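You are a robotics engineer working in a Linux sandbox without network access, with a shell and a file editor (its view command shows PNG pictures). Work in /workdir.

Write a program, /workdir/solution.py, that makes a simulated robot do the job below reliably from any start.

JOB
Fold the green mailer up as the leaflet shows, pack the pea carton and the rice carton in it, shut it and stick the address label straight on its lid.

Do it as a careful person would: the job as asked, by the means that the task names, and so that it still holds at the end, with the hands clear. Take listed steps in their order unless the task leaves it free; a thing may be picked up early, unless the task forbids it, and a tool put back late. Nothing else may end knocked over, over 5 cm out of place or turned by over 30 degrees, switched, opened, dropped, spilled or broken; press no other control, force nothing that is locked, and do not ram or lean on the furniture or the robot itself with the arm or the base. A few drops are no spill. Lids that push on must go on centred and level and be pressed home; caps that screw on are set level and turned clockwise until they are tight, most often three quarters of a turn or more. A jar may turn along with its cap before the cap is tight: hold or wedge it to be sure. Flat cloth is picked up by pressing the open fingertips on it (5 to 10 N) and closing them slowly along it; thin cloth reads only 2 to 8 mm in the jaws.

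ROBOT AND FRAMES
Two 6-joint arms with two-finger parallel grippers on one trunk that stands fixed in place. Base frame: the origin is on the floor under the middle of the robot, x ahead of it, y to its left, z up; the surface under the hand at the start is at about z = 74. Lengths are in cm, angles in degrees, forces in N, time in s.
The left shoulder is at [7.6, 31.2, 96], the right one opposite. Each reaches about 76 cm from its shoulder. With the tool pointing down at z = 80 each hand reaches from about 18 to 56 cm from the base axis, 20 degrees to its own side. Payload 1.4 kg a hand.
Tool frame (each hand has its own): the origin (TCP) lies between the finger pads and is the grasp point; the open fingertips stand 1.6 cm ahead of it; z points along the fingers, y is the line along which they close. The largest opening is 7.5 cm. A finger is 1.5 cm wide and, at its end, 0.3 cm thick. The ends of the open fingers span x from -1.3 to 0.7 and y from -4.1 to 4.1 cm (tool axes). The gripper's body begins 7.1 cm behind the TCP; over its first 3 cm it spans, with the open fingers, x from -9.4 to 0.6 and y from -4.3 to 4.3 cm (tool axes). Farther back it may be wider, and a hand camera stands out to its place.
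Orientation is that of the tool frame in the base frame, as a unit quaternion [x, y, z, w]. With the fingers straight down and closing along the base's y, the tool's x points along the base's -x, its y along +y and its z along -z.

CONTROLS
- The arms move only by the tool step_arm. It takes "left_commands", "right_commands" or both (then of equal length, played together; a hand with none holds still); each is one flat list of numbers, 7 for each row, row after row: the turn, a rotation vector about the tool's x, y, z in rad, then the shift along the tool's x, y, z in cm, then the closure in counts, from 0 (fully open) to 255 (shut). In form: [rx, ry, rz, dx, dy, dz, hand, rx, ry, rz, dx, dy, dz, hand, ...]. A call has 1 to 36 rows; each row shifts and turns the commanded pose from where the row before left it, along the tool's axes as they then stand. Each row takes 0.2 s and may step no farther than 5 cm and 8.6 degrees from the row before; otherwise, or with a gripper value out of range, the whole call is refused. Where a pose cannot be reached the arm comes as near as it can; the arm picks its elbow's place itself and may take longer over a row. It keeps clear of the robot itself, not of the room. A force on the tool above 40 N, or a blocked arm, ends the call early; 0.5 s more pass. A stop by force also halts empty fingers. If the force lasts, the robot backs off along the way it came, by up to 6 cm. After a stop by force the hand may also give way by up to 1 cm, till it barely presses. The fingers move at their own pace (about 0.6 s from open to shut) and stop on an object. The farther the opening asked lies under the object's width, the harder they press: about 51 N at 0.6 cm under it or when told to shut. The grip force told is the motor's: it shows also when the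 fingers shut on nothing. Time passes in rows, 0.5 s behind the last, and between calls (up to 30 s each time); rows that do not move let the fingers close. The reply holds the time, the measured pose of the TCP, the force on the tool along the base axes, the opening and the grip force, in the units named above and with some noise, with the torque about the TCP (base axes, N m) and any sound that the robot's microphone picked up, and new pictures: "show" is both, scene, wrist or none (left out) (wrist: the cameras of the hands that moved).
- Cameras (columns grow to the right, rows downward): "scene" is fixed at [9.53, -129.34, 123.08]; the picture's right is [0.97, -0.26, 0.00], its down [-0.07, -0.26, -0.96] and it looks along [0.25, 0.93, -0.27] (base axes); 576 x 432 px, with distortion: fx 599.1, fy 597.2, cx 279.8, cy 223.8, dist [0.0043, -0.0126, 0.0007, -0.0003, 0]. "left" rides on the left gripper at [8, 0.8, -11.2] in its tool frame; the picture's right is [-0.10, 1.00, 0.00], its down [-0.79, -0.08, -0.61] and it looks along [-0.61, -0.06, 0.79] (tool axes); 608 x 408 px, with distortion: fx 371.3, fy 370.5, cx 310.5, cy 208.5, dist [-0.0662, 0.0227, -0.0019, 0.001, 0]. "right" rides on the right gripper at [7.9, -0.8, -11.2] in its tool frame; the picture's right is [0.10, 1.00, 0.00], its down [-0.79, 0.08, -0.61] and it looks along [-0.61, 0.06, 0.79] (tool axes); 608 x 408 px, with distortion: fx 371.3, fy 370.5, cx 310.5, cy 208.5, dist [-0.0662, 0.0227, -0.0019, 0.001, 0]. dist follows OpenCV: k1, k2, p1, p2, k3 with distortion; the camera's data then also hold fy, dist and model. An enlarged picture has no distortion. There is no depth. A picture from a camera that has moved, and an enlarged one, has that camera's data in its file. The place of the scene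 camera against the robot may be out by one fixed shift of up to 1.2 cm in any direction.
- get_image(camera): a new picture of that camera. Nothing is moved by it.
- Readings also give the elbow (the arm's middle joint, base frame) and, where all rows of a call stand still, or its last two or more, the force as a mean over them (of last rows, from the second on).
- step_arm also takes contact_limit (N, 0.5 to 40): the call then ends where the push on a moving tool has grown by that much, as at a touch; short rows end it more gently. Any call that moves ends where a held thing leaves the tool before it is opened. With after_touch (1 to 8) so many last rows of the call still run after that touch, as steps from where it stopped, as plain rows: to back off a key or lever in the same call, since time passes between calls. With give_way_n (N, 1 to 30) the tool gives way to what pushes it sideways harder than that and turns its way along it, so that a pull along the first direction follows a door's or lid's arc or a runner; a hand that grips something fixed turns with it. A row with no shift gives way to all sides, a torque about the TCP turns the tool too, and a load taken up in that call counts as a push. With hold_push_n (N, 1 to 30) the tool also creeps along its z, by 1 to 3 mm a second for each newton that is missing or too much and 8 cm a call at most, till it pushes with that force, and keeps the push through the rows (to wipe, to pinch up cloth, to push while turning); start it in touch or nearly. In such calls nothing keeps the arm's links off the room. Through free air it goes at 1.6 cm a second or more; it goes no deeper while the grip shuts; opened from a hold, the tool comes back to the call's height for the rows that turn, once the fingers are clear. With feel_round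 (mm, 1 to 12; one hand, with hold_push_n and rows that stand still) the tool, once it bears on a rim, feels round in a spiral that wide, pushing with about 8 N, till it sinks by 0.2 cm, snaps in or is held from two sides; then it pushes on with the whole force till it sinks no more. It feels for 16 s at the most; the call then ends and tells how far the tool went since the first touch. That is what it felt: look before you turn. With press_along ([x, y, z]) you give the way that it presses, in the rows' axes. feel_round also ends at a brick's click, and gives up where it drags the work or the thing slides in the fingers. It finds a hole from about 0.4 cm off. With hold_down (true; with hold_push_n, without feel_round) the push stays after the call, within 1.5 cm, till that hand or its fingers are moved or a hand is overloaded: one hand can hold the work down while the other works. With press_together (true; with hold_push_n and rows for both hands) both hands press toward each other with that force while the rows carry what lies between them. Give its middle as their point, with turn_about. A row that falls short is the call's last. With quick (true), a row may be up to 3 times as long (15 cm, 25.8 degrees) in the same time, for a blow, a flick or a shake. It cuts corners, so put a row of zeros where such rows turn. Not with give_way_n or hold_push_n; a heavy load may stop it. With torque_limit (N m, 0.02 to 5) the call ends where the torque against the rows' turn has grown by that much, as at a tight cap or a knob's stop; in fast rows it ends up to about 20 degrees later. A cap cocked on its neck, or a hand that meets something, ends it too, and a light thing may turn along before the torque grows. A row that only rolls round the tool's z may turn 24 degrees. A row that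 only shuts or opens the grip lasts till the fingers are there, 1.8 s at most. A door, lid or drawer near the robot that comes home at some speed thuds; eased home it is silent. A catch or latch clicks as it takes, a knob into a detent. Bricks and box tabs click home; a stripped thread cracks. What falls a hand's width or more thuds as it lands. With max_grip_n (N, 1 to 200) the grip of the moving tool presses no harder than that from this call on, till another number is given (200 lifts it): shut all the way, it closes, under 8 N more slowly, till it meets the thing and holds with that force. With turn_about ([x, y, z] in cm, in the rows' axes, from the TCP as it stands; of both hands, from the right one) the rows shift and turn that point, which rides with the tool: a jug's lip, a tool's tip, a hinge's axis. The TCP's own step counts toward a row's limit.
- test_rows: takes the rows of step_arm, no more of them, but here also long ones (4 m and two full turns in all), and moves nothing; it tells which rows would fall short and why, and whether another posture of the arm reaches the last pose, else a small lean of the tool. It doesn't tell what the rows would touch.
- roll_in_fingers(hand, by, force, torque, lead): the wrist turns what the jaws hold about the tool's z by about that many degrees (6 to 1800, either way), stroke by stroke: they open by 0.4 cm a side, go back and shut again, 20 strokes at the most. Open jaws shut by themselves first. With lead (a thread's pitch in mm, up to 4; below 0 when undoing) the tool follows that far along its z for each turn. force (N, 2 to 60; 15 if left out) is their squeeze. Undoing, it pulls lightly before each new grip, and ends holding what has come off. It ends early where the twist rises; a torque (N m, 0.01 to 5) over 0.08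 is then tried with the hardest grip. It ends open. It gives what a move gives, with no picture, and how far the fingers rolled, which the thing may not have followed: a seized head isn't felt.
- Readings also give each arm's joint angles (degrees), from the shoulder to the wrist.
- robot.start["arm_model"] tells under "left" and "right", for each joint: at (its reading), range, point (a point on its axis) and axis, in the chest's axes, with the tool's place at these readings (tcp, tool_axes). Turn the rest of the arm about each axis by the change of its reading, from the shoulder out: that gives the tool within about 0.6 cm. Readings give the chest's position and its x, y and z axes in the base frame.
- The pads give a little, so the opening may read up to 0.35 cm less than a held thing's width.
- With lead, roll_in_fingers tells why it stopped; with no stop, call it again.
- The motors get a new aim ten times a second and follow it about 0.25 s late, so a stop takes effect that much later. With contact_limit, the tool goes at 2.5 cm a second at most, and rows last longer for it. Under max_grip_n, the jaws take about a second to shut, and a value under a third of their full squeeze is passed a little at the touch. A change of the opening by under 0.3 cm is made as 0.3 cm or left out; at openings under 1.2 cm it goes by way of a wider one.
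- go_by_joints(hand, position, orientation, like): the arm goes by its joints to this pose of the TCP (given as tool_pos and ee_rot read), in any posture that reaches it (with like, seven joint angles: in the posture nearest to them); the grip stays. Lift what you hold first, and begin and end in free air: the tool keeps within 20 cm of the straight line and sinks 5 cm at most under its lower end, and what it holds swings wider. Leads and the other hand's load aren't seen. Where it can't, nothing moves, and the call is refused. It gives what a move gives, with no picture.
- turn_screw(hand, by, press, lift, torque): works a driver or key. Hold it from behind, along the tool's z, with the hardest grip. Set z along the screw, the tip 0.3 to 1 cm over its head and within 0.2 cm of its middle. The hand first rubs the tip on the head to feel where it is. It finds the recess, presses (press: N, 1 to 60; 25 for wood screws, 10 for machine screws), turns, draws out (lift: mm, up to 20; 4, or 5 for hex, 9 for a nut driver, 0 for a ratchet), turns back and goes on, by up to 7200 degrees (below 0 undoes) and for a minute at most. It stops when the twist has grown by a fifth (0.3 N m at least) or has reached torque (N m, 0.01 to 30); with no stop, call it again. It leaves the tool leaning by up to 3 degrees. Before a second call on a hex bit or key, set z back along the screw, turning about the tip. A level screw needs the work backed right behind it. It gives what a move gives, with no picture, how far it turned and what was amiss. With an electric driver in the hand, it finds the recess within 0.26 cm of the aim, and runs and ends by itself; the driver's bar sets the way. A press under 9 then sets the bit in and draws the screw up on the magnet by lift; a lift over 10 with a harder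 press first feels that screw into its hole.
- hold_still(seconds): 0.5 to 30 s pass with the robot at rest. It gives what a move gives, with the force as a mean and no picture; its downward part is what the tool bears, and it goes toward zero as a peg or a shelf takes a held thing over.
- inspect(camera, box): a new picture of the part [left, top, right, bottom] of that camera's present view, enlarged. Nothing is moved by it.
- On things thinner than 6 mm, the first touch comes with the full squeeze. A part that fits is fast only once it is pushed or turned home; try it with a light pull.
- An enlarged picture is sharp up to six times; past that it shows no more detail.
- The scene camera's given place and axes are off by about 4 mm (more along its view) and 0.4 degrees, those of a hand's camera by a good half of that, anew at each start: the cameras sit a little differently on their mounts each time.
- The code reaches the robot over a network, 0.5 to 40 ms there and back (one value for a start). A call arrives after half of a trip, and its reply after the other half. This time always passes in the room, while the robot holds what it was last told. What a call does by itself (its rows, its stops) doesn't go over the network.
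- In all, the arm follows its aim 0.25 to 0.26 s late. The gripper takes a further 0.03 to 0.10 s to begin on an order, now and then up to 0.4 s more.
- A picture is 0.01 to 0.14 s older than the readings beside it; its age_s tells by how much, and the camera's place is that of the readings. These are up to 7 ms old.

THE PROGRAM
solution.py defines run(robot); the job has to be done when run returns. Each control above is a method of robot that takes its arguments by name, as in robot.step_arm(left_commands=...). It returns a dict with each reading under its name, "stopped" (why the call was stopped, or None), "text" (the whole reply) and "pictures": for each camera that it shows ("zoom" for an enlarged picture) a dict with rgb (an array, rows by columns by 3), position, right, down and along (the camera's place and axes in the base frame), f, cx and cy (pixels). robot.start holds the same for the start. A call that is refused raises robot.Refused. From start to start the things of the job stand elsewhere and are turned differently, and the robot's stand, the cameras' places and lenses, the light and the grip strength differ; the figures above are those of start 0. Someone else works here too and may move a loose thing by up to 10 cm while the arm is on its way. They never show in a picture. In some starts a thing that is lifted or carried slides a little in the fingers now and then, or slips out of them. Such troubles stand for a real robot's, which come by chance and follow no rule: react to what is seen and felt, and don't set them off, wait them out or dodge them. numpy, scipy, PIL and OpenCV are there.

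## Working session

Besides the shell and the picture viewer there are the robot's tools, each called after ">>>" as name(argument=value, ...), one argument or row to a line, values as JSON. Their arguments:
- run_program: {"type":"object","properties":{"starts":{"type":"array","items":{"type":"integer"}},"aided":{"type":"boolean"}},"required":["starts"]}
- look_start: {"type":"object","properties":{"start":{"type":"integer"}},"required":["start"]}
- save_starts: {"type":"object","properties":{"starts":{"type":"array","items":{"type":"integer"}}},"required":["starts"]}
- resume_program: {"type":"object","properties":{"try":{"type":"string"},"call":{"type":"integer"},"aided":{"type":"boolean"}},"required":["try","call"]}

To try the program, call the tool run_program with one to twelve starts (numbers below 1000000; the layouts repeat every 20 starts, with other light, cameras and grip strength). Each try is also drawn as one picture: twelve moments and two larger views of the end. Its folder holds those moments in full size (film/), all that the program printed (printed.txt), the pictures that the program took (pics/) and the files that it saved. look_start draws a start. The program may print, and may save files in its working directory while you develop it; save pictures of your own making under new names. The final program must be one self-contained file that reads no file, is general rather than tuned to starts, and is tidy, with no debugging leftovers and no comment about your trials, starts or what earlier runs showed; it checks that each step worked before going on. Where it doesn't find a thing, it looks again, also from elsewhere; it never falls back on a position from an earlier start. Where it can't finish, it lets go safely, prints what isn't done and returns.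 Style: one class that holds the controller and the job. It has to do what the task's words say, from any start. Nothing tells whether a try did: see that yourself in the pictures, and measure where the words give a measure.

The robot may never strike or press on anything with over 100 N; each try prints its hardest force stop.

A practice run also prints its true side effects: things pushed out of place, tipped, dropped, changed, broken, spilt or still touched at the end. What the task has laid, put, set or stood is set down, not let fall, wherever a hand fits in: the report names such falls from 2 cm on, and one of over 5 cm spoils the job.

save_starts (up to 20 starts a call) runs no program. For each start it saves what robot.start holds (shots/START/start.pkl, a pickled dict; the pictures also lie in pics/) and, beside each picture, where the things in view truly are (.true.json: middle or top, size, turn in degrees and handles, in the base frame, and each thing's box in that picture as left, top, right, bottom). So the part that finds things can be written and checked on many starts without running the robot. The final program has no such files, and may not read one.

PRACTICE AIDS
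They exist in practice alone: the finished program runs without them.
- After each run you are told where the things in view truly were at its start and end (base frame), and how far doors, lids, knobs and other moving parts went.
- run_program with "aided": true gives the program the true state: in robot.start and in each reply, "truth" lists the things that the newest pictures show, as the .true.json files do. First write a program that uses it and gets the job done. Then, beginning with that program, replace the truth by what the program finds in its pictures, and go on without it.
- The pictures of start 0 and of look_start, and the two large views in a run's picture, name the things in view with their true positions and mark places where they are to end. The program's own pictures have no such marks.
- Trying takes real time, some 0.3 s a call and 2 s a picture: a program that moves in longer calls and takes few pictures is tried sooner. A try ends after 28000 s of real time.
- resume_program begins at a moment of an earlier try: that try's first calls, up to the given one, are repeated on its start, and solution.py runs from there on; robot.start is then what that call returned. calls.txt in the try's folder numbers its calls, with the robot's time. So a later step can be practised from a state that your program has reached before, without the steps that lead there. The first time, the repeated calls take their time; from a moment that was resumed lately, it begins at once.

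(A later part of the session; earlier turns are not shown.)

```bash
cd /workdir; sed -n '/def on_lid/,$p' src/e_pack.py
```

```text
    def on_lid(opening, along, ahead, v):
        """A point so far along the lid and so far before its inside, with the lid open by an angle."""
        return vec(6.15 - along * cosd(opening) - ahead * sind(opening), v,
                   5.5 + along * sind(opening) - ahead * cosd(opening))

    def opening(self):
        """How far the lid is open. It stands upright unless it is plainly seen to lean forward."""
        return 90 - self.mailer.get('lid', 0) * (self.mailer.get('lid', 0) > 5)

    def crease_wings(self, attempt):
        """Pinch both wings of the upright lid and turn them forward."""
        def wing(angle, width=0.0, back=0.0, rows=2, down=0.0):
            axes = rz(-angle) @ lean(0, 48, 90)
            point = self.on_lid(90, 7, 2 * sind(angle), -9.3 - 2 * cosd(angle)) - back * axes[:, 2]
            return via(point, axes, width, rows=rows, force=(0, 0, -down))

        wings = [hand + ' wing' for hand in HANDS]
        self.loose = {'lid': (-10, 20), **dict.fromkeys(wings, (0, 80))}
        start = max(0.0, min(self.mailer.get(name, 0) for name in wings))
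        self.both([wing(start, 5, 9), wing(start, 5, 4), wing(start, 5, rows=3), wing(start, rows=4), wing(start)])
        self.both([wing(angle, down=2) for angle in np.linspace(start, 70, 5)[1:]])
        for first, second in (HANDS, HANDS[::-1]):
            self.move(**{first: [wing(85, down=2), wing(102, down=2), wing(102, down=2, rows=10), wing(85), wing(68)],
                         second: [wing(68, down=2)]})
        self.both([wing(60), wing(60, 4, rows=3), wing(60, 4, 6)])
        self.look(**dict.fromkeys(wings, 54))
        return all(self.mailer[name] > 30 for name in wings)

    def hold_carton(self, work):
        """The other hand holds the packed box down by a carton while the working hand starts on its way."""
        holding = lean(18, 24, 80)
        self.move(work, [via((-5, -15, 16), holding), via((-3, -6.2, 13), holding)])
        self.press(self.other, (-2, -3.4, 3.1), holding, 14, 5)

    def see_wings(self):
        """Measure the wings from straight ahead of the lid, where they show against the table."""
        ahead = via((-4, -2, 23), lean(25), 7.5)
        self.move([via((-5, -12, 23), lean(20, 0, 20), 7.5), ahead, dict(ahead, rows=3)], [ASIDE])
        self.see_mailer([self.view(self.work)], {'lid': (-20, 40), **{hand + ' wing': (40, 110) for hand in HANDS}}, 3, 6)
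        self.move([via((-5, -15, 21), lean(15, 5, 50), 7.5)])

    def fold_wing(self, hand, attempt):
        """Squeeze a wing nearly flat against the lid, so that it springs back to square."""
        self.use(hand)
        self.loose = {}

        def wing(angle, gap, force=0.0, radius=(2.6, 2.0, 3.0)[attempt % 3], out=0.0, rows=3):
            ahead = radius * sind(angle) - 0.15 * cosd(angle)
            point = self.on_lid(opening, 7.2, ahead, -9.3 - radius * cosd(angle) - 0.15 * sind(angle) - out)
            return via(point, lean(90 - opening, 60, 90), ahead + 0.15 + gap, 1, rows, (0, force * sind(angle), 0))

        opening = self.opening()
        self.hold_carton([via((0, -24, 17), lean(5, 45, 90), 4)])
        self.move([wing(48, 1.3, out=8, rows=2), wing(48, 1.6, out=1.7, rows=2), wing(55, 1.6, rows=2),
                   wing(75, 1.5, 3.5), wing(95, 1.3, 6.5), wing(115, 0.8, 7), wing(135, 0.3, 7, 2.9),
                   wing(150, 0, 6, 3.2), wing(160, 0, 6, 3.2)], grip=20)
        squeezed = 0.7 < self.width() < 2.4
        self.wait(2)
        # The fingertip leaves close to the crease, since its pad would drag the wing open again by the edge.
        self.move([wing(150, 0.1, 2, 2.8), wing(130, 0.4, 1, 2.4), wing(110, 0.8, 0, 2.2), wing(92, 1.5, 0, 2.2),
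                   wing(90, 1.9, 0, 2.2, 2.5, 2), wing(90, 1.9, 0, 2.2, 6, 2)], grip=200)
        self.move(other=self.rise(self.other))
        self.look(**{hand + ' wing': 90 if squeezed else 55})
        self.see_wings()
        return self.mailer[hand + ' wing'] > 83

    def crease_flap(self, attempt):
        """Pinch the tuck flap from the side and fold it forward, leaning the lid back meanwhile."""
        self.use('right' if self.mailer['y'] < -4 else 'left')
        self.loose = {'flap': (0, 80), 'lid': (-20, 20)}

        def flap(angle, opening=90.0, width=0.0, out=0.0, rows=2, inward=0.0, back=0.0):
            point = self.on_lid(opening, 12 + 2.8 * cosd(angle), 2.8 * sind(angle), -6.2 - out)
            force = inward * vec(cosd(opening), 0, -sind(opening)) + back * vec(sind(opening), 0, cosd(opening))
            return via(point, ry(opening - angle - 90) @ lean(0, 50, 90), width, rows=rows, force=force)

        start, rest = max(0.0, self.mailer.get('flap', 0)), self.opening()
        self.hold_carton([via((2, -22, 21), lean(0, 45, 90), 5)])
        self.move([flap(start, rest, 5, 10), flap(start, rest, 5, 4), flap(start, rest, 5, rows=3),
                   flap(start, rows=4), flap(start)])
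        pinched = self.width() > 0.1
        if pinched:
            self.move([flap(start + part * (108 - start), 90 + 30 * part, inward=2, back=5 * min(1, 0.3 + 2 * part))
                       for part in np.linspace(0.15, 1, 6)])
            self.wait(3)
            self.move([flap(88, 108, back=1.5), flap(68, 94), flap(54, 86)])
            start = 54
        self.move([flap(start, 88, 3, rows=4), flap(start, 88, 3, 6)])
        self.move(other=self.rise(self.other))
        self.look(flap=start)
        return pinched

    def hold_side(self, work):
        """The other hand holds the box down by a side wall, clear of the lid; give the way on which it leaves."""
        way = [via((-5, -16, 15), lean(0, 55, 90)), via((-5, -13, 9), lean(0, 55, 90))]
        self.move(work, way)
        self.press(self.other, (-5, -9.6, LID_TOP), lean(0, 55, 90), 10, 2)
        return [via((-5, -9.6, LID_TOP + 0.3), lean(0, 55, 90), rows=3)] + way[::-1]

    def lift_lid(self):
        """Hook a lid that has sprung half open under its flap and lean it far back."""
        start = max(90 - self.mailer['lid'], 25)

        def under(opening, ahead=3.5):
            forward = np.interp(opening, (40, 110), (68, 50))
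            return via(self.on_lid(opening, 12, ahead, 0), lean(forward, 40, 90), rows=2)

        leaving = self.hold_side([via((-10, -14, 19), lean(35, 40, 90))])
        self.move([via(self.on_lid(start, 12, 4, 0) + (-8, -4, 2), lean(55, 55, 90)), under(start, 4)]
                  + [under(opening) for opening in np.linspace(start, 125, 7)[1:]])
        self.wait(5)
        self.move([under(opening) for opening in (105, 85, 65, 50)]
                  + [via(self.on_lid(50, 12, 4, 0) + (-7, -7, 1), lean(55, 55, 90)),
                     via((-10, -18, 19), lean(25, 30, 90))])
        self.move(other=leaving)
        self.look(lid=0, flap=50)

    def carry_lid(self):
        """Astride the lid's ridge, bend the flap under and carry the lid down; give the opening that is left.

        Each step starts from where the fingers have got to, so that the ridge keeps its depth in the jaws.
        """
        def astride(opening, angle, inward=0.0, closing=0.0, wider=0.0, above=0.0):
            forward, ahead = np.clip(56 - opening, 0, 36), 3.1 * sind(angle) - 0.15 * cosd(angle)
            point = self.on_lid(opening, 12 + 3.1 * cosd(angle) + 0.15 * sind(angle) + above, ahead, -2)
            force = inward * vec(cosd(opening), 0, -sind(opening)) - closing * vec(sind(opening), 0, cosd(opening))
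            return via(point, lean(forward, 36, 90), (ahead + 0.15) / sind(opening + forward) + wider, 1, 3, force)

        def measured():
            """The lid's opening and the flap's angle, as the two fingertips give them."""
            place, axes = self.pose(self.work)
            front, rear = sorted((self.local(self.work, place + axes @ vec(0, side * self.width() / 2, 1.6))
                                  - self.on_lid(0, 0, 0, 0) for side in (1, -1)), key=lambda tip: tip[0])
            opening = np.degrees(np.arctan2(rear[2], -rear[0])) - 1
            ahead, _, along = ry(90 - opening) @ front * (-1, 1, 1)
            return opening, np.degrees(np.arctan2(ahead, along - 12)) - 3

        def depth():
            """How far the front fingertip has gone down past the ridge."""
            return 12 - (ry(90 - start) @ (self.tip() - self.on_lid(0, 0, 0, 0)))[2]

        start = max(self.opening(), 45)
        leaving = self.hold_side([via((0, -14, 25), lean(5, 40, 90), 5)])
        self.move([astride(start, 55, wider=2.4, above=3.5), astride(start, 55, wider=2.4),
                   astride(start, 75, 3, wider=1.7), astride(start, 92, 5, wider=1.2),
                   astride(start - 2, 104, 6, wider=0.9)])
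        for inward in (8, 10):
            if depth() < 0.7:
                self.move([astride(start - 2, 106, inward, wider=0.9)])
        (opening, angle), inward, closing = measured(), 5.5, 2.0
        for step in range(14 if depth() < 2.5 else 0):
            before, goal = opening, min(108 + 4 * step, 116)
            self.move([astride(max(opening - 11, 13), goal, inward, closing)])
            opening, angle = measured()
            wedged = self.reading[self.work + '_grasp_force'] > 1.3
            if opening < 16.5 or start > 80 and step and 45 < opening < 60 and not wedged:
                break
            if opening < 56 and leaving:
                self.move(other=leaving)
                leaving = []
            inward = np.clip(inward + 0.12 * (goal - angle), 0, np.interp(opening, (20, 60), (3.5, 7)))
            closing = np.clip(closing + 0.2 * (min(9, before - 14) - before + opening), 1, 5.5)
        return opening

    def shut_lid(self, attempt):
        """Tuck the lid in with one hand and press it home with the other."""
        if 36 < self.mailer['lid'] < 66:
            self.lift_lid()
        if attempt and self.mailer['lid'] < 14:
            self.see_wings()
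            for hand in HANDS:
                if self.mailer[hand + ' wing'] < 83:
                    self.fold_wing(hand, attempt)
            self.mailer['flap'] = 52
            self.crease_flap(attempt)
        self.use('right' if self.mailer['y'] < -4 else 'left')
        self.loose = {'lid': (0, 90), 'flap': (40, 100)}
        pressing = lean(5, 36, 90)
        tucked = self.mailer['lid'] >= 66 or self.carry_lid() < 21
        if tucked:
            self.move(other=[via((-2, -13, 15), pressing), via((-2.5, -6.3, 11), pressing),
                             via((-2.5, -6.3, 7.5), pressing, rows=4, force=(0, 0, -2))])
        self.move(self.rise(self.work, 12 if tucked else 22, 3.5, self.width() + 0.8) + [ASIDE])
        for _ in range(3 * bool(tucked)):
            # The push is eased first, so that a flap that stands on the cartons springs forward to the front wall.
            self.move(other=[via((-2.5, -6.3, z), pressing, rows=rows, force=(0, 0, -force))
                             for z, rows, force in ((8.6, 3, 0), (8.6, 3, 0), (LID_TOP, 7, 15), (LID_TOP, 4, 15))])
            if self.tip(self.other)[2] < 6.1:
                break
        self.move(other=self.rise(self.other))
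        self.look(lid=90 if tucked else 30, flap=90 if tucked else 70)
        return self.mailer['lid'] > 80

    # ------------------------------------------------------------------ label

    def label_grip(self, v):
        """The lean with which the hand gets at the label's loose end without meeting its own arm."""
        choices = []
        for forward in (45, 35, 25):
            for inward, yaw in ((27, -90), (18, -90), (9, -90), (0, -90), (40, 90), (55, 90), (70, 90)):
                axes, lower = lean(forward, inward, yaw), np.sign(yaw)
                way = [via((-5.5, v, 8), axes, 4, lower), via((-5.5, v, -2), axes, 4, lower),
                       via((-1, v, 1), turn(TWIST_AXIS, -17) @ axes), via((-2, v, 8), axes)]
                miss = max(weight * self.shortfall('right', point)[0] for weight, point in zip((0.3, 1, 1, 0.3), way))
                choices.append((10 * miss + 0.15 * (45 - forward) + 0.05 * abs(inward - 27), (forward, inward, yaw), way))
        choices.sort(key=lambda choice: choice[0])
        return next((grip for _, grip, way in choices if self.is_free('right', way)), choices[0][1])

    def peel_label(self, v):
        """Pinch the label's loose end at v and twist it off the feeder.

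        Gives v, the hand's inward lean and yaw, and where the label's origin lies in the tool, or None.
        """
        label = self.find('label')
        self.set_frame(label, label['z'])
        forward, inward, yaw = self.label_grip(v)
        axes, back, lower = lean(forward, inward, yaw), vec(-sind(forward), 0, cosd(forward)), np.sign(yaw)
        low = -1.4 * cosd(forward) / sind(forward)
        width = min((1.4 - low) / sind(forward), 7.5)
        self.move([via((-5.5, v, 8), axes, width, lower), via((-5.5, v, 2), axes, width, lower, 4)])
        seen = self.see_thing([self.view('right')], 'label', label)
        if not seen or np.hypot(seen['x'] - label['x'], seen['y'] - label['y']) > 2:
            self.move([via((-5.5, v, 10), axes, width, lower)])
            return None
        self.set_frame(seen, seen['z'])
        self.move([via((-5, v, low), axes, width, lower, 2), via((-1.95, v, low), axes, width, lower, 3),
                   via((-1.75, v, 1), axes, width - 1, lower, 4), via(1.4 * back + (0, v, 0), axes, 0.6, rows=5),
                   via(1.2 * back + (0, v, 0), axes, 0.6, rows=2, force=-back)])
        point = self.tip()
        self.move([via(point, axes, 0.6, rows=2), via(point, axes, rows=7)])
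        point, (tcp, tool) = self.tip(), self.pose('right')
        for twist in (-11, -17, -24, 19):
            self.move([via(point + (0, 0, 0.3), turn(TWIST_AXIS, twist) @ axes, rows=5) for _ in range(2)]
                      + [via(point + (0, 0, 1.8), axes, rows=rows) for rows in (5, 2)])
            if self.tip()[2] - point[2] > 1.2:
                self.move([via(point + (-1, 0, 8), axes)])
                return v, inward, yaw, tool.T @ (self.origin - tcp)
            self.move([via(point, axes, rows=3)])
        self.move([via(point, axes, 2, rows=4), via(point + 5 * back, axes, 2, rows=3), via((-5.5, v, 10), axes, 2)])
        return None

    def label_in_hand(self, origin):
        """The state of the carried label, or None if it isn't there."""
        views, (tcp, tool) = [self.view('left'), self.view('scene')], self.pose('right')
        x, y, z = tcp + tool @ origin - (0, 0, TABLE)
        guesses = [dict(x=x, y=y, z=z, yaw=self.mailer['yaw'] - 4, pitch=pitch, roll=-7 * (pitch > 0), bend=35 - pitch)
                   for pitch in range(-50, 61, 10)]
        guesses.sort(key=lambda guess: self.cover(views, 'label', guess) @ (-1, 1))
        free = dict(x=0.5, y=0.7, z=0.5, yaw=4, pitch=10, roll=4, bend=10)
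        state = max((self.fit(views, 'label', guess, free) for guess in guesses[:3]), key=lambda fitted: fitted[2])[0]
        return state if self.cover(views[:1], 'label', state)[0] > 20 else None

    def stick_label(self, attempt):
        """Lay the label on the lid, far edge first, and press it on with the other hand."""
        self.use('right')
        self.loose = {'lid': (60, 90)}
        self.move([via((-3, -26, 19), lean(10, 0, 20), 7.5)], [ASIDE])
        self.peeled = self.peeled or self.peel_label((-2.2, -3.3)[attempt % 2])
        self.set_frame(self.mailer)
        if not self.peeled:
            return False
        v, inward, yaw, origin = self.peeled
        hinge = vec(-1.4, -2, LID_TOP)
        forward = min(range(58, 35, -5), key=lambda angle: -0.05 * angle + sum(
            self.shortfall('right', via(hinge + (-1, v, z), lean(angle, inward, yaw)))[0] for z in (0.5, 8)))
        axes, back = lean(forward, inward, yaw), vec(-sind(forward), 0, cosd(forward))
        self.move([via(hinge + (-1, -12, 11), lean(45, inward, yaw)), via(hinge + (-1, v, 8), axes, rows=6)],
                  [via((1, -12, 25), lean(0, 27, 85), 7.5)])
        label = self.label_in_hand(origin)
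        if label is None:
            self.peeled = None
            self.move([via(hinge + (-1, -14, 12), lean(30, inward, yaw))], [ASIDE])
            return False
        straighten = rx(-np.clip(label['roll'], -8, 8)) @ rz(self.mailer['yaw'] + 2 - label['yaw'])
        grip = straighten @ (self.tip() - self.local('right', vec(label['x'], label['y'], TABLE + label['z'])))
        axes = straighten @ axes

        def laid(angle, above=0.0, force=0.0):
            point = hinge + grip + vec(6.15 * (1 - cosd(angle)), 0, 6.15 * sind(angle) + above)
            return via(point, axes, rows=3, force=(0, 0, -force))

        def dab(u, v, axes):
            return [via((u, v, LID_TOP + up), axes, rows=rows, force=(0, 0, -force)) for up, rows, force in (
                (2, 1, 0), (0, 2, 0), (0, 3, 8), (0, 2, 8), (0, 2, 0), (2, 1, 0))]

        pitch, pressing = max(label['pitch'], 0), lean(0, 42, 90)
        self.move([laid(pitch, 1.5)] + [laid(angle, 0.1) for angle in np.linspace(pitch, 0, 4)] + [laid(0, force=1)],
                  [via((3, -8, 15), pressing)])
        self.move(other=[via((1.8, 2, 12.5), pressing)]
                  + [point for spot in ((1.8, 2), (3.4, 2), (0.6, -1.4)) for point in dab(*spot, pressing)])
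        self.press(self.other, (0.8, 2, LID_TOP), pressing, 10, 2)
        point = self.tip()
        self.move([via(point, axes, 1, rows=4), via(point + 4.5 * back, axes, 1, rows=5),
                   via((-10, -12, 15), lean(40, inward, yaw), 1), via((-6, -24, 18), lean(15, 16, 0), 7.5), ASIDE])
        self.move(other=self.rise(self.other, 8))
        for spots in (((3.2, -1.4), (3.2, 5.4), (0.2, 5.4)), ((-3, 5.4), (-3, 2), (-3, -1.4))):
            self.move(other=[point for spot in spots for point in dab(*spot, lean(8, 25, 90))])
        self.move(other=self.rise(self.other))
        self.look()
        x, y, _ = self.origin + self.axes @ hinge
        stuck = self.see_thing([self.view(hand) for hand in HANDS], 'label',
                               dict(x=x, y=y, z=LID_TOP, yaw=self.mailer['yaw']))
        if stuck and abs(stuck['yaw'] - self.mailer['yaw']) > 10:
            print('The label is stuck on, but not straight.')
        return stuck is not None

    # ------------------------------------------------------------------ the job

    def steps(self):
        """What isn't done if the step fails, the step with its arguments, and how often it is tried."""
        return [('the blank does not lie ready', self.place_blank, (), 5),
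                ('the front wall is not raised', self.raise_front, (), 3),
                ('the front wall does not stand', self.fold_front, (), 3),
                ('the back wall does not stand', self.fold_back, (), 3),
                ('the right ears are not folded in', self.fold_ears, ('right',), 3),
                ('the left ears are not folded in', self.fold_ears, ('left',), 3),
                ('the left side is not locked', self.fold_side, ('left',), 4),
                ('the right side is not locked', self.fold_side, ('right',), 4),
                ('the pea carton is not packed', self.pack, ('pea', 3.9), 5),
                ('the rice carton is not packed', self.pack, ('rice', -3.9), 5),
                ('the lid wings are not creased', self.crease_wings, (), 3),
                ('the right lid wing is not folded', self.fold_wing, ('right',), 3),
                ('the left lid wing is not folded', self.fold_wing, ('left',), 3),
                ('the tuck flap is not folded', self.crease_flap, (), 3),
                ('the lid is not shut', self.shut_lid, (), 4),
                ('the label is not stuck on', self.stick_label, (), 4)]

    def succeeds(self, step, arguments, attempt):
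        """Try a step once; after a stop, get clear and see where the mailer is."""
        try:
            return step(*arguments, attempt)
        except (RuntimeError, self.robot.Refused):
            self.retreat()
            self.look()
            return False

    def run(self):
        undone = 'the things of the job are not found'
        try:
            self.survey()
            for undone, step, arguments, tries in self.steps():
                if not any(self.succeeds(step, arguments, attempt) for attempt in range(tries)):
                    raise RuntimeError('the step failed each time')
        except (RuntimeError, ValueError, self.robot.Refused) as reason:
            self.retreat()
            print(f'Not finished: {undone} ({reason}); the steps after that are not done.')
```

>>> resume_program(
  try="101_start106",
  call=264,
  aided=true,
)

```text
start 106: the program ran to its end; ended at 783 s after 91 calls; force stops 0; side effects: none; picture: runs/106_start106/film.png
truly, at the start (base frame, cm): green mailer middle [38.0, 4.1, 74.1], turned -94.0 degrees; pea carton middle [44.1, 50.2, 76.3], turned -154.0 degrees; green mailer inside top [38.4, 4.1, 74.3], turned -94.0 degrees; rice carton middle [48.4, 40.1, 76.3], turned -161.0 degrees; address label middle [34.8, -32.7, 82.4], turned -98.0 degrees; label feeder middle [38.5, -33.3, 78.6], turned -98.0 degrees; green mailer left front ear middle [30.3, 17.4, 74.1], turned to -0.0 degrees (shut 90.0, open 0.0); green mailer left inner wall middle [39.4, 23.0, 74.1], turned to 0.0 degrees (shut 90.0, open 0.0); green mailer left wall top middle [39.2, 20.0, 74.1], turned to 0.0 degrees (shut 90.0, open 0.0); green mailer left outer wall middle [39.0, 17.1, 74.1], turned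 to 0.0 degrees (shut 90.0, open 0.0); parcel label board middle [43.3, -34.0, 75.9], turned -98.0 degrees; green mailer left back ear middle [47.6, 16.1, 74.1], turned to 0.0 degrees (shut 90.0, open 0.0); green mailer front wall middle [29.2, 4.8, 74.1], turned to 0.0 degrees (shut 90.0, open 0.0); parcel goods board middle [46.3, 45.1, 75.9], turned -157.0 degrees; green mailer back wall middle [46.8, 3.4, 74.1], turned to -0.0 degrees (shut 90.0, open 0.0); green mailer left lid wing middle [56.4, 13.8, 74.1], turned to 0.0 degrees (shut 90.0, open 0.0)
truly, at the end (base frame, cm): address label middle [42.1, -2.9, 79.5], turned -88.0 degrees; green mailer left wall top middle [41.3, 9.1, 79.5], turned to 81.7 degrees (shut 90.0, open 0.0); green mailer right wall top middle [41.4, -10.9, 79.5], turned to 89.3 degrees (shut 90.0, open 0.0); green mailer left outer wall middle [41.3, 9.5, 76.8], turned to 89.5 degrees (shut 90.0, open 0.0); green mailer left lid wing middle [41.2, 8.3, 77.3], turned to 91.5 degrees (shut 90.0, open 0.0); green mailer left inner wall middle [41.3, 8.7, 76.9], turned to 97.4 degrees (shut 90.0, open 0.0); green mailer right outer wall middle [41.4, -11.2, 76.8], turned to 89.5 degrees (shut 90.0, open 0.0); green mailer right lid wing middle [41.3, -10.0, 77.3], turned to 93.0 degrees (shut 90.0, open 0.0); green mailer right inner wall middle [41.4, -10.5, 76.9], turned to 90.0 degrees (shut 90.0, open 0.0); label feeder middle [38.6, -33.4, 78.6], turned -98.0 degrees; green mailer lid middle [41.4, -0.9, 79.2], turned to 91.3 degrees (shut 90.0, open 0.0); parcel label board middle [43.4, -34.1, 75.9], turned -98.0 degrees; green mailer front wall middle [35.1, -0.9, 76.8], turned to 89.4 degrees (shut 90.0, open 0.0); green mailer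 tuck flap middle [35.4, -0.9, 76.7], turned to 88.1 degrees (shut 90.0, open 0.0); green mailer back wall middle [47.4, -0.9, 76.8], turned to 90.9 degrees (shut 90.0, open 0.0); parcel goods board middle [46.3, 45.1, 75.9], turned -157.0 degrees
truly, parts that move: green mailer left front ear turns from 90 (shut) to 0 (open) degrees: -0 at the start, -0 to 89.5 on the way, 89.5 at the end; green mailer left inner wall turns from 90 (shut) to 0 (open) degrees: 0 at the start, 0 to 97.4 on the way, 97.4 at the end; green mailer left wall top turns from 90 (shut) to 0 (open) degrees: 0 at the start, 0 to 81.8 on the way, 81.7 at the end; green mailer left outer wall turns from 90 (shut) to 0 (open) degrees: 0 at the start, 0 to 89.5 on the way, 89.5 at the end; green mailer left back ear turns from 90 (shut) to 0 (open) degrees: 0 at the start, 0 to 89.6 on the way, 89.6 at the end; green mailer front wall turns from 90 (shut) to 0 (open) degrees: 0 at the start, 0 to 89.6 on the way, 89.4 at the end; green mailer back wall turns from 90 (shut) to 0 (open) degrees: -0 at the start, -0 to 91.5 on the way, 90.9 at the end; green mailer left lid wing turns from 90 (shut) to 0 (open) degrees: 0 at the start, 0 to 162.6 on the way, 91.5 at the end
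```

>>> resume_program(
  try="101_start118",
  call=346,
  aided=true,
)

```text
start 118: the program ran to its end; ended at 954 s after 96 calls; force stops 0; side effects: none; picture: runs/107_start118/film.png
truly, at the start (base frame, cm): green mailer middle [36.2, 0.7, 74.1], turned -134.0 degrees; pea carton middle [40.9, 46.4, 76.3], turned 170.0 degrees; green mailer inside top [36.5, 0.5, 74.3], turned -134.0 degrees; rice carton middle [38.4, 35.7, 76.3], turned 163.0 degrees; address label middle [31.6, -37.1, 82.4], turned -79.0 degrees; label feeder middle [35.2, -36.4, 78.6], turned -79.0 degrees; green mailer left front ear middle [38.9, 15.9, 74.1], turned to -0.0 degrees (shut 90.0, open 0.0); parcel label board middle [40.1, -35.4, 75.9], turned -79.0 degrees; green mailer front wall middle [29.9, 6.9, 74.1], turned to 0.0 degrees (shut 90.0, open 0.0); green mailer left outer wall middle [45.3, 10.1, 74.1], turned to 0.0 degrees (shut 90.0, open 0.0); green mailer left wall top middle [47.4, 12.2, 74.1], turned to 0.0 degrees (shut 90.0, open 0.0); green mailer left inner wall middle [49.4, 14.3, 74.1], turned to 0.0 degrees (shut 90.0, open 0.0); parcel goods board middle [39.6, 41.1, 75.9], turned 167.0 degrees; green mailer right lid wing middle [41.1, -19.5, 74.1], turned to 0.0 degrees (shut 90.0, open 0.0); green mailer left back ear middle [51.3, 3.8, 74.1], turned to 0.0 degrees (shut 90.0, open 0.0); green mailer right front ear middle [21.1, -2.3, 74.1], turned to -0.0 degrees (shut 90.0, open 0.0)
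truly, at the end (base frame, cm): green mailer middle [53.3, -5.2, 74.1], turned -88.0 degrees; pea carton middle [53.2, -8.6, 75.7], turned -179.0 degrees; green mailer inside top [53.7, -5.2, 74.3], turned -88.0 degrees; rice carton middle [52.6, -0.7, 75.7], turned -178.0 degrees; address label middle [31.7, -37.0, 82.4], turned -79.0 degrees; green mailer right lid wing middle [53.5, -14.4, 81.6], turned to 88.7 degrees (shut 90.0, open 0.0); label feeder middle [35.4, -36.3, 78.6], turned -79.0 degrees; green mailer left lid wing middle [52.9, 4.0, 81.6], turned to 90.1 degrees (shut 90.0, open 0.0); green mailer right wall top middle [53.6, -15.2, 79.5], turned to 90.2 degrees (shut 90.0, open 0.0); green mailer tuck flap middle [47.5, -5.4, 85.9], turned to 52.6 degrees (shut 90.0, open 0.0); green mailer left wall top middle [52.9, 4.8, 79.5], turned to 86.6 degrees (shut 90.0, open 0.0); parcel label board middle [40.1, -35.4, 75.9], turned -79.0 degrees; green mailer right outer wall middle [53.6, -15.5, 76.8], turned to 89.5 degrees (shut 90.0, open 0.0); green mailer left outer wall middle [52.9, 5.2, 76.8], turned to 89.5 degrees (shut 90.0, open 0.0); green mailer left inner wall middle [52.9, 4.5, 76.9], turned to 92.6 degrees (shut 90.0, open 0.0); green mailer lid middle [54.5, -5.1, 83.0], turned to 52.4 degrees (shut 90.0, open 0.0)
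truly, parts that move: green mailer left front ear turns from 90 (shut) to 0 (open) degrees: -0 at the start, -0 to 89.9 on the way, 89.5 at the end; green mailer front wall turns from 90 (shut) to 0 (open) degrees: 0 at the start, 0 to 91.5 on the way, 90.9 at the end; green mailer left outer wall turns from 90 (shut) to 0 (open) degrees: 0 at the start, 0 to 90.5 on the way, 89.5 at the end; green mailer left wall top turns from 90 (shut) to 0 (open) degrees: 0 at the start, 0 to 87.2 on the way, 86.6 at the end; green mailer left inner wall turns from 90 (shut) to 0 (open) degrees: 0 at the start, 0 to 92.6 on the way, 92.6 at the end; green mailer right lid wing turns from 90 (shut) to 0 (open) degrees: 0 at the start, 0 to 93 on the way, 88.7 at the end; green mailer left back ear turns from 90 (shut) to 0 (open) degrees: 0 at the start, 0 to 90 on the way, 89.5 at the end; green mailer right front ear turns from 90 (shut) to 0 (open) degrees: -0 at the start, -0 to -0 on the way, -0 at the end
FAILED shut_lid 1 49
FAILED shut_lid 2 94
Not finished: the lid is not shut (the step failed each time); the steps after that are not done.
```

```bash
cd /workdir; cat tools/lg.sh; wc -l runs/107_start118/log.txt; tools/lg.sh 107_start118 1 60 230
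```

```text
#!/bin/bash
# lg.sh run from to : log lines of calls from..to
awk -v a=$2 -v b=$3 '{n=substr($1,2)+0} n>=a && n<=b' /workdir/runs/$1/log.txt | sed 's/  */ /g; s/\[ /[/g; s/\. / /g; s/\.\]/]/g; s/ w0.00g[0-9]*//g; s/(the readings.*//' | cut -c1-${4:-210}
81 runs/107_start118/log.txt
[4] STEP 14 shut_lid 1 t 744.3 real 3
[5] hold_side L[-10 -14 19.1] d[0 0 0.1] F[3 0 0] a0 R[-4.9 -13 9 ] d[0.1 -0 -0 ] F[0 -1 2] a0 >> x=46.8 y=-4.5 yaw=-12 rG=93 rt=90 lG=90 lt=87 rw=90 tf=50 lw=90 lid=53 fw=91 bw=91
[6] hold_side.press R[-3.8 -12 7.2] d[1.2 -2.4 -0.4] F[-4 -9 12] a7 
[7] hold_side.press R[-3.3 -12.5 5.3] d[1.7 -2.9 -0.3] F[-3 -2 30] a13 
[8] lift_lid L[10 0.1 17.2] d[-0.2 0.1 -0.2] F[-10 -3 0] a1 >> lid=-18 li=92
[10] lift_lid L[-10 -18.2 19 ] d[-0 -0.2 0 ] F[0 1 0] a0 >> lid=-4
[11] lift_lid R[-4.9 -16.1 15 ] d[0.1 -0.1 -0 ] F[-1 1 -2] a0 
[12] park.both L[-2.9 -19.1 19 ] d[0.1 -0.1 -0 ] F[-7 -2 -3] w7.51g0 a0 R[-2.9 -19.1 19 ] d[0.1 -0.1 0 ] F[-2 -2 0] w7.47g0 a0 
[15] LOOK True err 0.08 0.24 -0.9 b=0 || true fw=91? bw=89? lid=-4? tf=48 lfe=90 lw=90 lt=87 li=92 lG=90 rbe=90 rw=90 rt=90 ri=89 rG=93 | 46.9 -4.5 -12
[16] see_wings L[-4.1 -1.9 23.2] d[-0.1 0.1 0.2] F[-4 -2 -1] w7.51g0 a0 R[-4.1 -24.9 16.9] d[-0.1 0.1 -0.1] F[3 2 0] w7.47g0 a0 >> ri=89 rbe=90 lfe=90
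[17] LOOK True err 0.38 -0.39 0.1 lid=-8 lG=84 rG=94 b=0 || true fw=91 bw=89? lid=-4 tf=48 lfe=90? lw=90? lt=87 li=92? lG=90 rbe=90? rw=90 rt=90 ri=89 rG=93 | 46.9 -4.5 -12
[18] see_wings L[-5 -14.9 20.8] d[-0 0.1 -0.2] F[6 2 2] w7.51g0 a0 
[19] hold_carton L[-2.9 -6.1 13 ] d[0.1 0.1 -0 ] F[-1 -1 0] a0 R[1.9 -22.1 20.9] d[-0.1 -0.1 -0.1] F[-4 1 -1] w4.97g0 a0 >> lbe=90
[20] hold_carton.press L[-2 -3.3 4.9] d[-0 0.1 -0.2] F[1 0 2] a0 
[21] hold_carton.press L[-2.2 -3.5 3.2] d[-0.2 -0.1 0.1] F[-1 -1 16] a1 
[22] crease_flap R[3.9 -6.2 19.3] d[0 0 0] F[-2 -3 0] w0.20g55 a0 >> tf=54
[23] crease_flap R[9.4 -6.5 16.7] d[0 -0.3 0.2] F[-9 -3 11] w0.22g55 a1 >> x=47.1 tf=104 lid=-22 bw=85
[25] crease_flap R[2.8 -6.1 19 ] d[-0.1 0.1 0.1] F[-2 0 0] w0.20g55 a1 >> tf=54 lid=4 bw=90
[26] crease_flap R[3.5 -12.1 19 ] d[0.1 0.1 -0 ] F[2 2 -2] w2.95g0 a0 
[27] crease_flap L[-1.9 -3.5 12.4] d[0.1 -0 -0.2] F[0 0 -2] a0 
[28] park.both L[-2.9 -19 18.9] d[0.1 -0 -0.1] F[2 2 -1] w7.45g0 a0 R[-2.9 -19 19.1] d[0.1 -0 0.1] F[-2 -2 -2] w7.45g0 a0 
[31] LOOK True err 0.08 0.21 -0.9 tf=63 lid=3 b=0 || true fw=91? bw=90? lid=4? tf=54 lbe=90? lfe=90 lw=90 lt=87 li=92 lG=90 rbe=90? rw=90 rt=90 ri=89 rG=93 | 47.2 -4.5 -11
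[32] hold_side L[-5 -13 9] d[0 0 0] F[3 -2 2] a0 R[-0.1 -14.1 24.9] d[-0.1 -0.1 -0.1] F[-3 1 -2] w4.97g0 a0 
[33] hold_side.press L[-4.8 -9.5 7.8] d[0.2 0.1 0.2] F[0 0 2] a0 
[34] hold_side.press L[-5.1 -9.5 5.8] d[-0.1 0.1 0.2] F[-2 1 13] a0 
[35] carry_lid R[0.9 -2.4 16.4] d[-1.8 -0.4 -0.4] F[2 1 7] w4.03g2 a4 >> tf=98 lid=20
[36] carry_lid R[-2.9 -2.4 13.7] d[-2.7 -0.4 -1.5] F[4 4 4] w3.38g2 a7 >> tf=89 lid=43
[37] carry_lid L[-4.8 -15.8 15.1] d[0.2 0.2 0.1] F[-2 1 -2] a1 >> x=48.3 yaw=-8 tf=77 pea [47.8, -8.2, 75.7]171.0/0 rice[48.5, -0.3, 75.7]172.0/0
[38] carry_lid R[-3 -3.1 9.7] d[1 -1.1 -0.9] F[5 3 1] w3.69g1 a3 >> x=49.9 y=-5.2 yaw=-3 lid=62 pea [49.6, -8.6, 75.7]175.0/0 rice[49.8, -0.7, 75.7]177.0/0
[39] carry_lid R[-3.6 -3.1 8.1] d[1 -1.1 -0.5] F[4 3 -1] w3.67g0 a3 >> lid=69
[40] carry_lid R[-4.1 -2.9 6.6] d[0.8 -0.9 -0.1] F[-2 -3 4] w3.69g1 a3 >> lid=74
[41] carry_lid R[-4.2 -2.7 5.3] d[0.8 -0.7 0.1] F[-1 -1 3] w4.00g1 a2 >> tf=72 lid=79
[42] shut_lid L[-3 -6.5 7.1] d[-0.5 -0.2 -0.4] F[-7 -1 3] a1 >> x=50.2 tf=60
[43] shut_lid R[-4 -24.9 17.1] d[-0 0.1 0.1] F[-2 0 0] w7.51g0 a0 >> lid=84
[44] shut_lid L[-3.1 -6.6 5.9] d[-0.6 -0.3 0.3] F[0 -1 21] a2 >> tf=35
[45] shut_lid L[-3 -6.4 12.6] d[0.1 0.2 -0.1] F[3 0 -2] a1 >> tf=48 lid=55
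[46] park.both L[-3 -19 18.7] d[-0 -0 -0.3] F[1 2 0] w7.45g0 a0 R[-2.9 -18.9 19.1] d[0.1 0.1 0.1] F[0 -1 -1] w7.51g0 a0 
[49] LOOK True err 0.15 0.24 0.3 lid=54 tf=45 b=0 || true fw=91 bw=91? lid=52 tf=49 lbe=90 lfe=90 lw=90 lt=87 li=92 lG=90 rbe=90? rw=90 rt=90 ri=89? rG=93 | 50.3 -5.1 -4
[49] FAILED shut_lid fw=91 bw=91? lid=52 tf=49 lbe=90 lfe=90 lw=90 lt=87 li=92 lG=90 rbe=90? rw=90 rt=90 ri=89? rG=93 | 50.3 -5.1 -4
[49] STEP 14 shut_lid 2 t 846.1 real 151
[50] hold_side L[-5 -13 8.8] d[0 0 -0.2] F[6 -1 0] a0 R[-10 -13.9 19.2] d[0 0.1 0.2] F[2 1 1] a0 
[51] hold_side.press L[-5.2 -9.5 7.5] d[-0.2 0.1 -0.1] F[0 0 2] a0 
[52] hold_side.press L[-5.2 -9.5 5.8] d[-0.2 0.1 0.2] F[3 -2 13] a1 
[53] lift_lid R[9.9 0.3 17.1] d[-0.3 0.3 -0.2] F[-6 -1 1] a1 >> lid=-19
[55] lift_lid R[-9.9 -18 19 ] d[0.1 -0 -0 ] F[-3 1 -2] a0 >> lid=-5
[56] lift_lid L[-5 -16 14.9] d[0 0 -0.1] F[-2 1 -2] a0 
[57] park.both L[-3 -18.9 18.9] d[0 0.1 -0.1] F[-7 -5 -3] w7.51g0 a0 R[-3 -18.9 19.1] d[0 0.1 0.1] F[-4 -2 -1] w7.45g0 a0 
[60] LOOK True err 0.11 0.17 0.2 lid=-7 tf=55 b=0 || true fw=91? bw=89? lid=-5? tf=48? lbe=90 lfe=90? lw=90 lt=87 li=92 lG=90 rbe=90 rw=90 rt=90 ri=89 rG=93 | 50.3 -5.1 -4
```

```bash
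cd /workdir; tools/lg.sh 107_start118 76 96 230; echo; grep -n "STEP" runs/106_start106/log.txt | cut -c1-80; tools/lg.sh 106_start106 1 48 200 | grep -v "LOOK\|park"
```

```text
[76] LOOK True err 0.14 0.18 0.2 tf=63 lid=0 b=0 || true fw=91? bw=89? tf=58 lbe=90? lfe=90? lw=90 lt=87 li=92 lG=90 rbe=90? rw=90 rt=90 ri=89 rG=88 | 50.3 -5.1 -4
[77] hold_side L[-5.1 -13 9 ] d[-0.1 0 -0 ] F[0 -1 1] a0 R[0.1 -13.9 25.1] d[0.1 0.1 0.1] F[-3 1 -2] w4.99g0 a0 
[78] hold_side.press L[-5.1 -9.5 7.4] d[-0.1 0.1 -0.2] F[1 -1 2] a0 
[79] hold_side.press L[-4.9 -9.7 5.7] d[0.1 -0.1 0.1] F[-1 -1 13] a1 
[80] carry_lid R[0.6 -2.2 16.2] d[-2.1 -0.2 -0.6] F[8 3 7] w4.16g1 a5 >> tf=99 lid=22
[81] carry_lid R[-3 -2.3 13.4] d[-2.6 -0.3 -1.6] F[3 2 3] w3.33g1 a7 >> tf=92 lid=44
[82] carry_lid L[-4.9 -16 14.8] d[0.1 0 -0.2] F[-2 1 -3] a0 >> x=51.6 yaw=-1 tf=81 pea [51.4, -8.6, 75.7]178.0/0 rice[51.2, -0.7, 75.7]180.0/0
[83] carry_lid R[-3.3 -2.9 9.5] d[0.9 -0.9 -0.8] F[-1 1 2] w3.67g0 a3 >> x=52.9 yaw=2 lid=62 pea [52.9, -8.7, 75.7]-179.0/0 rice[52.3, -0.8, 75.7]-177.0/0
[84] carry_lid R[-3.7 -2.8 8 ] d[0.9 -0.8 -0.3] F[1 0 1] w3.67g0 a2 >> lid=69
[85] carry_lid R[-4.1 -2.7 6.8] d[0.9 -0.7 0.2] F[0 0 4] w3.67g0 a2 >> lid=74
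[86] carry_lid R[-4.3 -2.6 5.3] d[0.7 -0.6 0.1] F[-1 -1 4] w3.98g1 a2 >> tf=76 lid=79
[87] shut_lid L[-2.9 -6.5 7.1] d[-0.4 -0.2 -0.4] F[0 0 2] a1 >> x=53.2 tf=64 lid=84
[88] shut_lid R[-4.1 -25 17.1] d[-0.1 -0 0.1] F[-5 0 -1] w7.51g0 a0 
[89] shut_lid L[-3.1 -6.6 6 ] d[-0.6 -0.3 0.4] F[0 0 20] a2 >> tf=38
[90] shut_lid L[-2.9 -6.5 12.4] d[0.2 0.1 -0.2] F[0 -1 -2] a1 >> tf=52 lid=56
[91] park.both L[-3.1 -19.1 18.8] d[-0.1 -0.1 -0.2] F[6 2 2] w7.51g0 a0 R[-3 -19 19] d[-0 0 -0] F[5 2 1] w7.51g0 a0 
[94] LOOK True err 0.08 0.19 0.1 lid=55 tf=49 b=0 || true fw=91? bw=91? lid=52 tf=53 lbe=90 lfe=90? lw=90 lt=87 li=93 lG=90 rbe=90? rw=90 rt=90 ri=89? rG=89 | 53.3 -5.2 2
[94] FAILED shut_lid fw=91? bw=91? lid=52 tf=53 lbe=90 lfe=90? lw=90 lt=87 li=93 lG=90 rbe=90? rw=90 rt=90 ri=89? rG=89 | 53.3 -5.2 2
[95] retreat L[-11 -20.3 24.2] d[-0 -0.1 -0.1] F[0 0 -2] w7.51g0 a0 R[-14.9 -18.4 24.6] d[0 0.1 0.2] F[0 0 -1] w7.51g0 a0 
[96] park.both L[-3 -19.1 18.9] d[0 -0.1 -0.1] F[-1 -1 0] w7.51g0 a0 R[-3 -19.1 18.9] d[0 -0.1 -0.1] F[0 1 2] w7.51g0 a0 
[96] END 954.3

1:[4] STEP 12 fold_wing l 0 t 600.6 real 3
14:[18] STEP 13 crease_flap 0 t 629.9 real 43
26:[31] STEP 14 shut_lid 0 t 658.5 real 85
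51:[57] STEP 15 stick_label 0 t 703.7 real 153
[4] STEP 12 fold_wing l 0 t 600.6 real 3
[5] hold_carton L[0.1 -24.1 17 ] d[0.1 -0.1 0 ] F[-3 1 -1] w4.05g0 a0 R[-3 -6.3 12.9] d[0 -0.1 -0.1] F[-3 -3 -1] a0 >> x=40.7 y=-0.8 rG=93 rt=90 lG=53 lt=82 rfe=90 rw=90 ri=90 lw=90 rbe=90 fw=89 bw=90
[6] hold_carton.press R[-1.9 -3.5 4.9] d[0.1 -0.1 -0.2] F[0 0 2] a0 >> li=97
[7] hold_carton.press R[-2.2 -3.8 3.1] d[-0.2 -0.4 -0 ] F[-4 -4 20] a1 
[8] fold_wing L[5 -6 13.1] d[0 0.3 0.4] F[-1 -2 1] w1.29g1 a1 >> lG=163
[10] fold_wing L[4.1 -15.6 12.7] d[0.1 -0.2 0 ] F[-5 3 0] w4.28g0 a0 >> lG=92
[11] fold_wing R[-2 -3.7 12.6] d[0.1 -0 -0 ] F[0 -1 -3] a0 
[16] see_wings L[-4.1 -1.9 23.1] d[-0.1 0.1 0.1] F[-3 -4 -3] w7.51g0 a0 R[-3.9 -24.9 17.1] d[0.1 0.1 0.1] F[3 0 0] w7.51g0 a0 >> lfe=90
[18] see_wings L[-4.9 -14.9 21 ] d[0.1 0.1 0 ] F[5 4 2] w7.51g0 a0 
[18] DONE fold_wing l fw=90? bw=90? lfe=90 lw=90 lt=82 li=97 lG=92 rbe=90? rfe=90? rw=90? rt=90 ri=90? rG=93 | 40.7 -0.7 1
[18] STEP 13 crease_flap 0 t 629.9 real 43
[19] hold_carton L[2.1 -22.1 21 ] d[0.1 -0.1 0 ] F[-3 1 -2] w5.03g0 a0 R[-2.9 -6.2 12.9] d[0.1 -0 -0.1] F[-4 -4 0] a0 
[20] hold_carton.press R[-2.1 -3.5 5.1] d[-0.1 -0.1 0 ] F[1 0 2] a0 
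[21] hold_carton.press R[-2.2 -3.7 3.1] d[-0.2 -0.3 0 ] F[0 -1 18] a1 
[22] crease_flap L[6.5 -6.2 20.6] d[0.4 0 0.3] F[-1 -2 1] w0.24g51 a2 
[23] crease_flap L[9.5 -6.4 17 ] d[0.1 -0.2 0.6] F[-5 -3 11] w0.20g51 a1 >> tf=103 lid=-20 bw=84
[25] crease_flap L[3.3 -6.4 19.3] d[0.4 -0.2 0.4] F[1 -3 1] w0.20g51 a2 >> tf=56 lid=2 bw=91
[26] crease_flap L[3.5 -12.1 19.3] d[0.1 0.1 0.2] F[3 1 -2] w3.03g0 a0 >> lid=-3
[27] crease_flap R[-2 -3.6 12.7] d[0.1 0.1 0.1] F[4 2 -4] a1 
[31] DONE crease_flap fw=90? bw=91? lid=-3? tf=58 lfe=90 lw=90 lt=82 li=97 lG=92 rbe=90? rfe=90 rw=90 rt=90 ri=90? rG=93 | 40.7 -0.7 1
[31] STEP 14 shut_lid 0 t 658.5 real 85
[32] hold_side L[0.1 -14 25.1] d[0.1 0 0.1] F[-4 0 -3] w5.00g0 a0 R[-5 -13 9.1] d[-0 0 0.1] F[0 -1 2] a0 
[33] hold_side.press R[-4.3 -10.9 7.6] d[0.7 -1.3 0 ] F[-1 -5 8] a4 
[34] hold_side.press R[-4.1 -11.4 5.8] d[0.9 -1.8 0.2] F[-3 3 28] a9 
[35] carry_lid L[2.2 -2.2 16.1] d[-0.5 -0.2 -0.7] F[3 1 4] w4.11g0 a2 >> tf=116 lid=3
[36] carry_lid L[0.8 -2.2 15.1] d[-0.3 -0.2 -0.8] F[5 2 5] w3.06g2 a2 >> tf=125 lid=12
[37] carry_lid L[-0 -2.2 14.2] d[1.2 -0.2 0.1] F[-2 -1 3] w3.23g3 a3 >> lid=17
[38] carry_lid L[-0.4 -2.2 13.7] d[1.3 -0.2 0.3] F[3 0 5] w3.30g2 a3 >> tf=131
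[39] carry_lid L[-1.4 -2.1 13.1] d[0.7 -0.1 0.1] F[4 0 4] w3.64g2 a2 >> x=40.2 lid=22
[40] carry_lid L[-2.2 -2.1 12.2] d[0.6 -0.1 0.1] F[6 2 5] w3.67g3 a1 >> lid=30
[41] carry_lid R[-4.8 -16 15 ] d[0.2 -0 0 ] F[-1 2 -3] a0 >> lbe=90
[42] carry_lid L[-3.2 -2.1 11 ] d[0.4 -0.1 0 ] F[3 1 5] w3.64g3 a1 >> lid=39
[43] carry_lid L[-4.1 -2.2 9.3] d[0.2 -0.2 -0.1] F[3 3 3] w3.64g3 a1 >> lid=52
[44] carry_lid L[-4.6 -2.4 7.3] d[0.2 -0.4 -0.1] F[-2 -1 6] w3.64g4 a1 >> lid=64
[45] carry_lid L[-4.3 -2.4 5.4] d[0.7 -0.4 0.1] F[0 -1 7] w4.05g3 a2 >> x=41.1 tf=127 lid=76 pea [41.1, -4.5, 75.7]179.0/0 rice[41.2, 3.3, 75.7]179.0/0
[46] STOP stopped in row 1 (left hand): the held thing left the tool; the commanded pose is now the measured one
[47] move L[-4.1 -2.4 5.3] d[0.9 -0.4 0.2] F[-1 -1 6] w3.81g4 a2 
[47] carry_lid L[-4.1 -2.4 5.3] d[0.9 -0.4 0.2] F[-1 -1 6] w3.81g4 a2 
[48] shut_lid R[-2.9 -6.5 7.4] d[-0.4 -0.2 -0.1] F[0 0 4] a1 
```

```bash
cd /workdir; sed -n '/def slide_box/,/def lock_side/p' src/d_fold.py; sed -n '/def work_place/,/def drag/p' src/d_fold.py; sed -n '/def shortfall/,/^    def [a-z_]*(self.*):$/p' src/b_ctrl.py | head -30; sed -n '/def press/,$p' src/b_ctrl.py; for s in 100 103 104 106 107 110 111 113 115 116 117 118; do echo -n "$s: "; grep "DONE pack r\|DONE crease_flap\|shut_lid f\|shut_lid [a-z]*=" runs/101_start$s/log.txt | sed 's/.*|//' | tr '\n' ';'; echo; done
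```

```text
    def slide_box(self):
        """Set the box square by its pinched wall. The right side is rolled with room left beside the feeder."""
        x = max(np.clip(self.mailer['x'], 40, 42), self.edge + 9)
        right, left = self.room(x)
        y = max(right + 2.5, min(-3, left + 5)) if self.work == 'left' else min(max(-3, right), left + 5)
        waiting = via((-2.5, -17, 15), lean(14, 28, 80))
        self.move(other=self.rise(self.other, 10) + [waiting])
        self.mailer.update(x=x, y=y, yaw=0.0)
        self.set_frame(self.mailer)
        self.move([via((-1, -10, 3.7), lean(30), rows=8)], [waiting])

    def lock_side(self):
    def work_place(self):
        """Where the blank has to lie: in reach, between the two boards, with room for a finger in front."""
        x = max(38.5, self.edge + (14.7 if self.edge < 28.6 else 9))
        right, left = self.room(x)
        margin = min(1.8, (left - right) / 2)
        y = min(max(0, right + margin), left - margin)
        # The front and the back wall need less room at the sides, but both hands near the middle.
        return x, y if self.mailer.get('back', 0) > 70 else max(y, min(-9.5, left + 0.8))

    def has_room(self, slack):
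        """Whether the blank lies near enough to its place for the hands to pass on both sides."""
        y, (right, left) = self.work_place()[1], self.room(self.mailer['x'])
        return np.clip(right + 0.5, y - 4, y - slack) < self.mailer['y'] < np.clip(left - 0.5, y + slack, y + 4)

    def drag(self, x, y, push=13.0):
    def shortfall(self, hand, waypoint):
        """How badly the arm misses a waypoint, and the joints that it would take."""
        goal = self.in_base(hand, waypoint)
        way = goal['place'] - self.chain[hand]['points'][0]
        joints = np.r_[np.arctan2(way[1], way[0]) * self.chain[hand]['axes'][0][2], HOME[1:]]
        for _ in range(4):
            joints, cm, degrees = self.inverse(hand, goal['place'], goal['axes'], joints)
        return cm + degrees / 3, joints

    def zeros(self, hand):
    def press(self, hand, point, axes, force, above=9.0):
        """Come down on a point with shut fingers and keep pushing on it."""
        point = vec(*point)
        self.move(**{hand: [via(point + (0, 0, above), axes), via(point + (0, 0, 2), axes)]})
        self.move(**{hand: [via(point, axes, rows=3), via(point, axes, rows=5, force=(0, 0, -force))]})

100:  41.8 -3.7 3; 42.0 -3.7 2; 42.7 -3.6 1;
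103:  40.5 -4.0 1; 40.9 -4.1 1; 41.8 -4.0 1; 41.8 -4.0 1;
104:  40.8 -5.1 1; 41.4 -5.2 1; 42.3 -5.3 2; 42.2 -5.2 2;
106:  40.5 -0.7 1;
107:  40.5 -4.1 0; 41.1 -4.1 0; 41.9 -4.2 0;
110:  41.8 -2.2 1; 42.3 -2.3 1; 41.9 -2.3 2; 41.9 -2.3 2;
111:  40.0 -4.8 0; 40.4 -4.8 0; 41.1 -5.0 0;
113:  41.7 -3.8 1; 42.3 -3.7 0; 43.2 -3.8 0; 43.2 -3.8 0;
115:  40.4 -3.9 0; 41.0 -4.0 2; 42.0 -4.1 3; 41.9 -4.0 3;
116:  41.3 -4.0 1;
117:  40.7 -3.8 0; 41.1 -3.7 -1; 41.7 -3.8 -2;
118:  40.1 -3.5 0; 40.5 -3.4 -1; 46.8 -4.5 -12; 52.0 -5.3 4; 52.3 -5.7 4;
```

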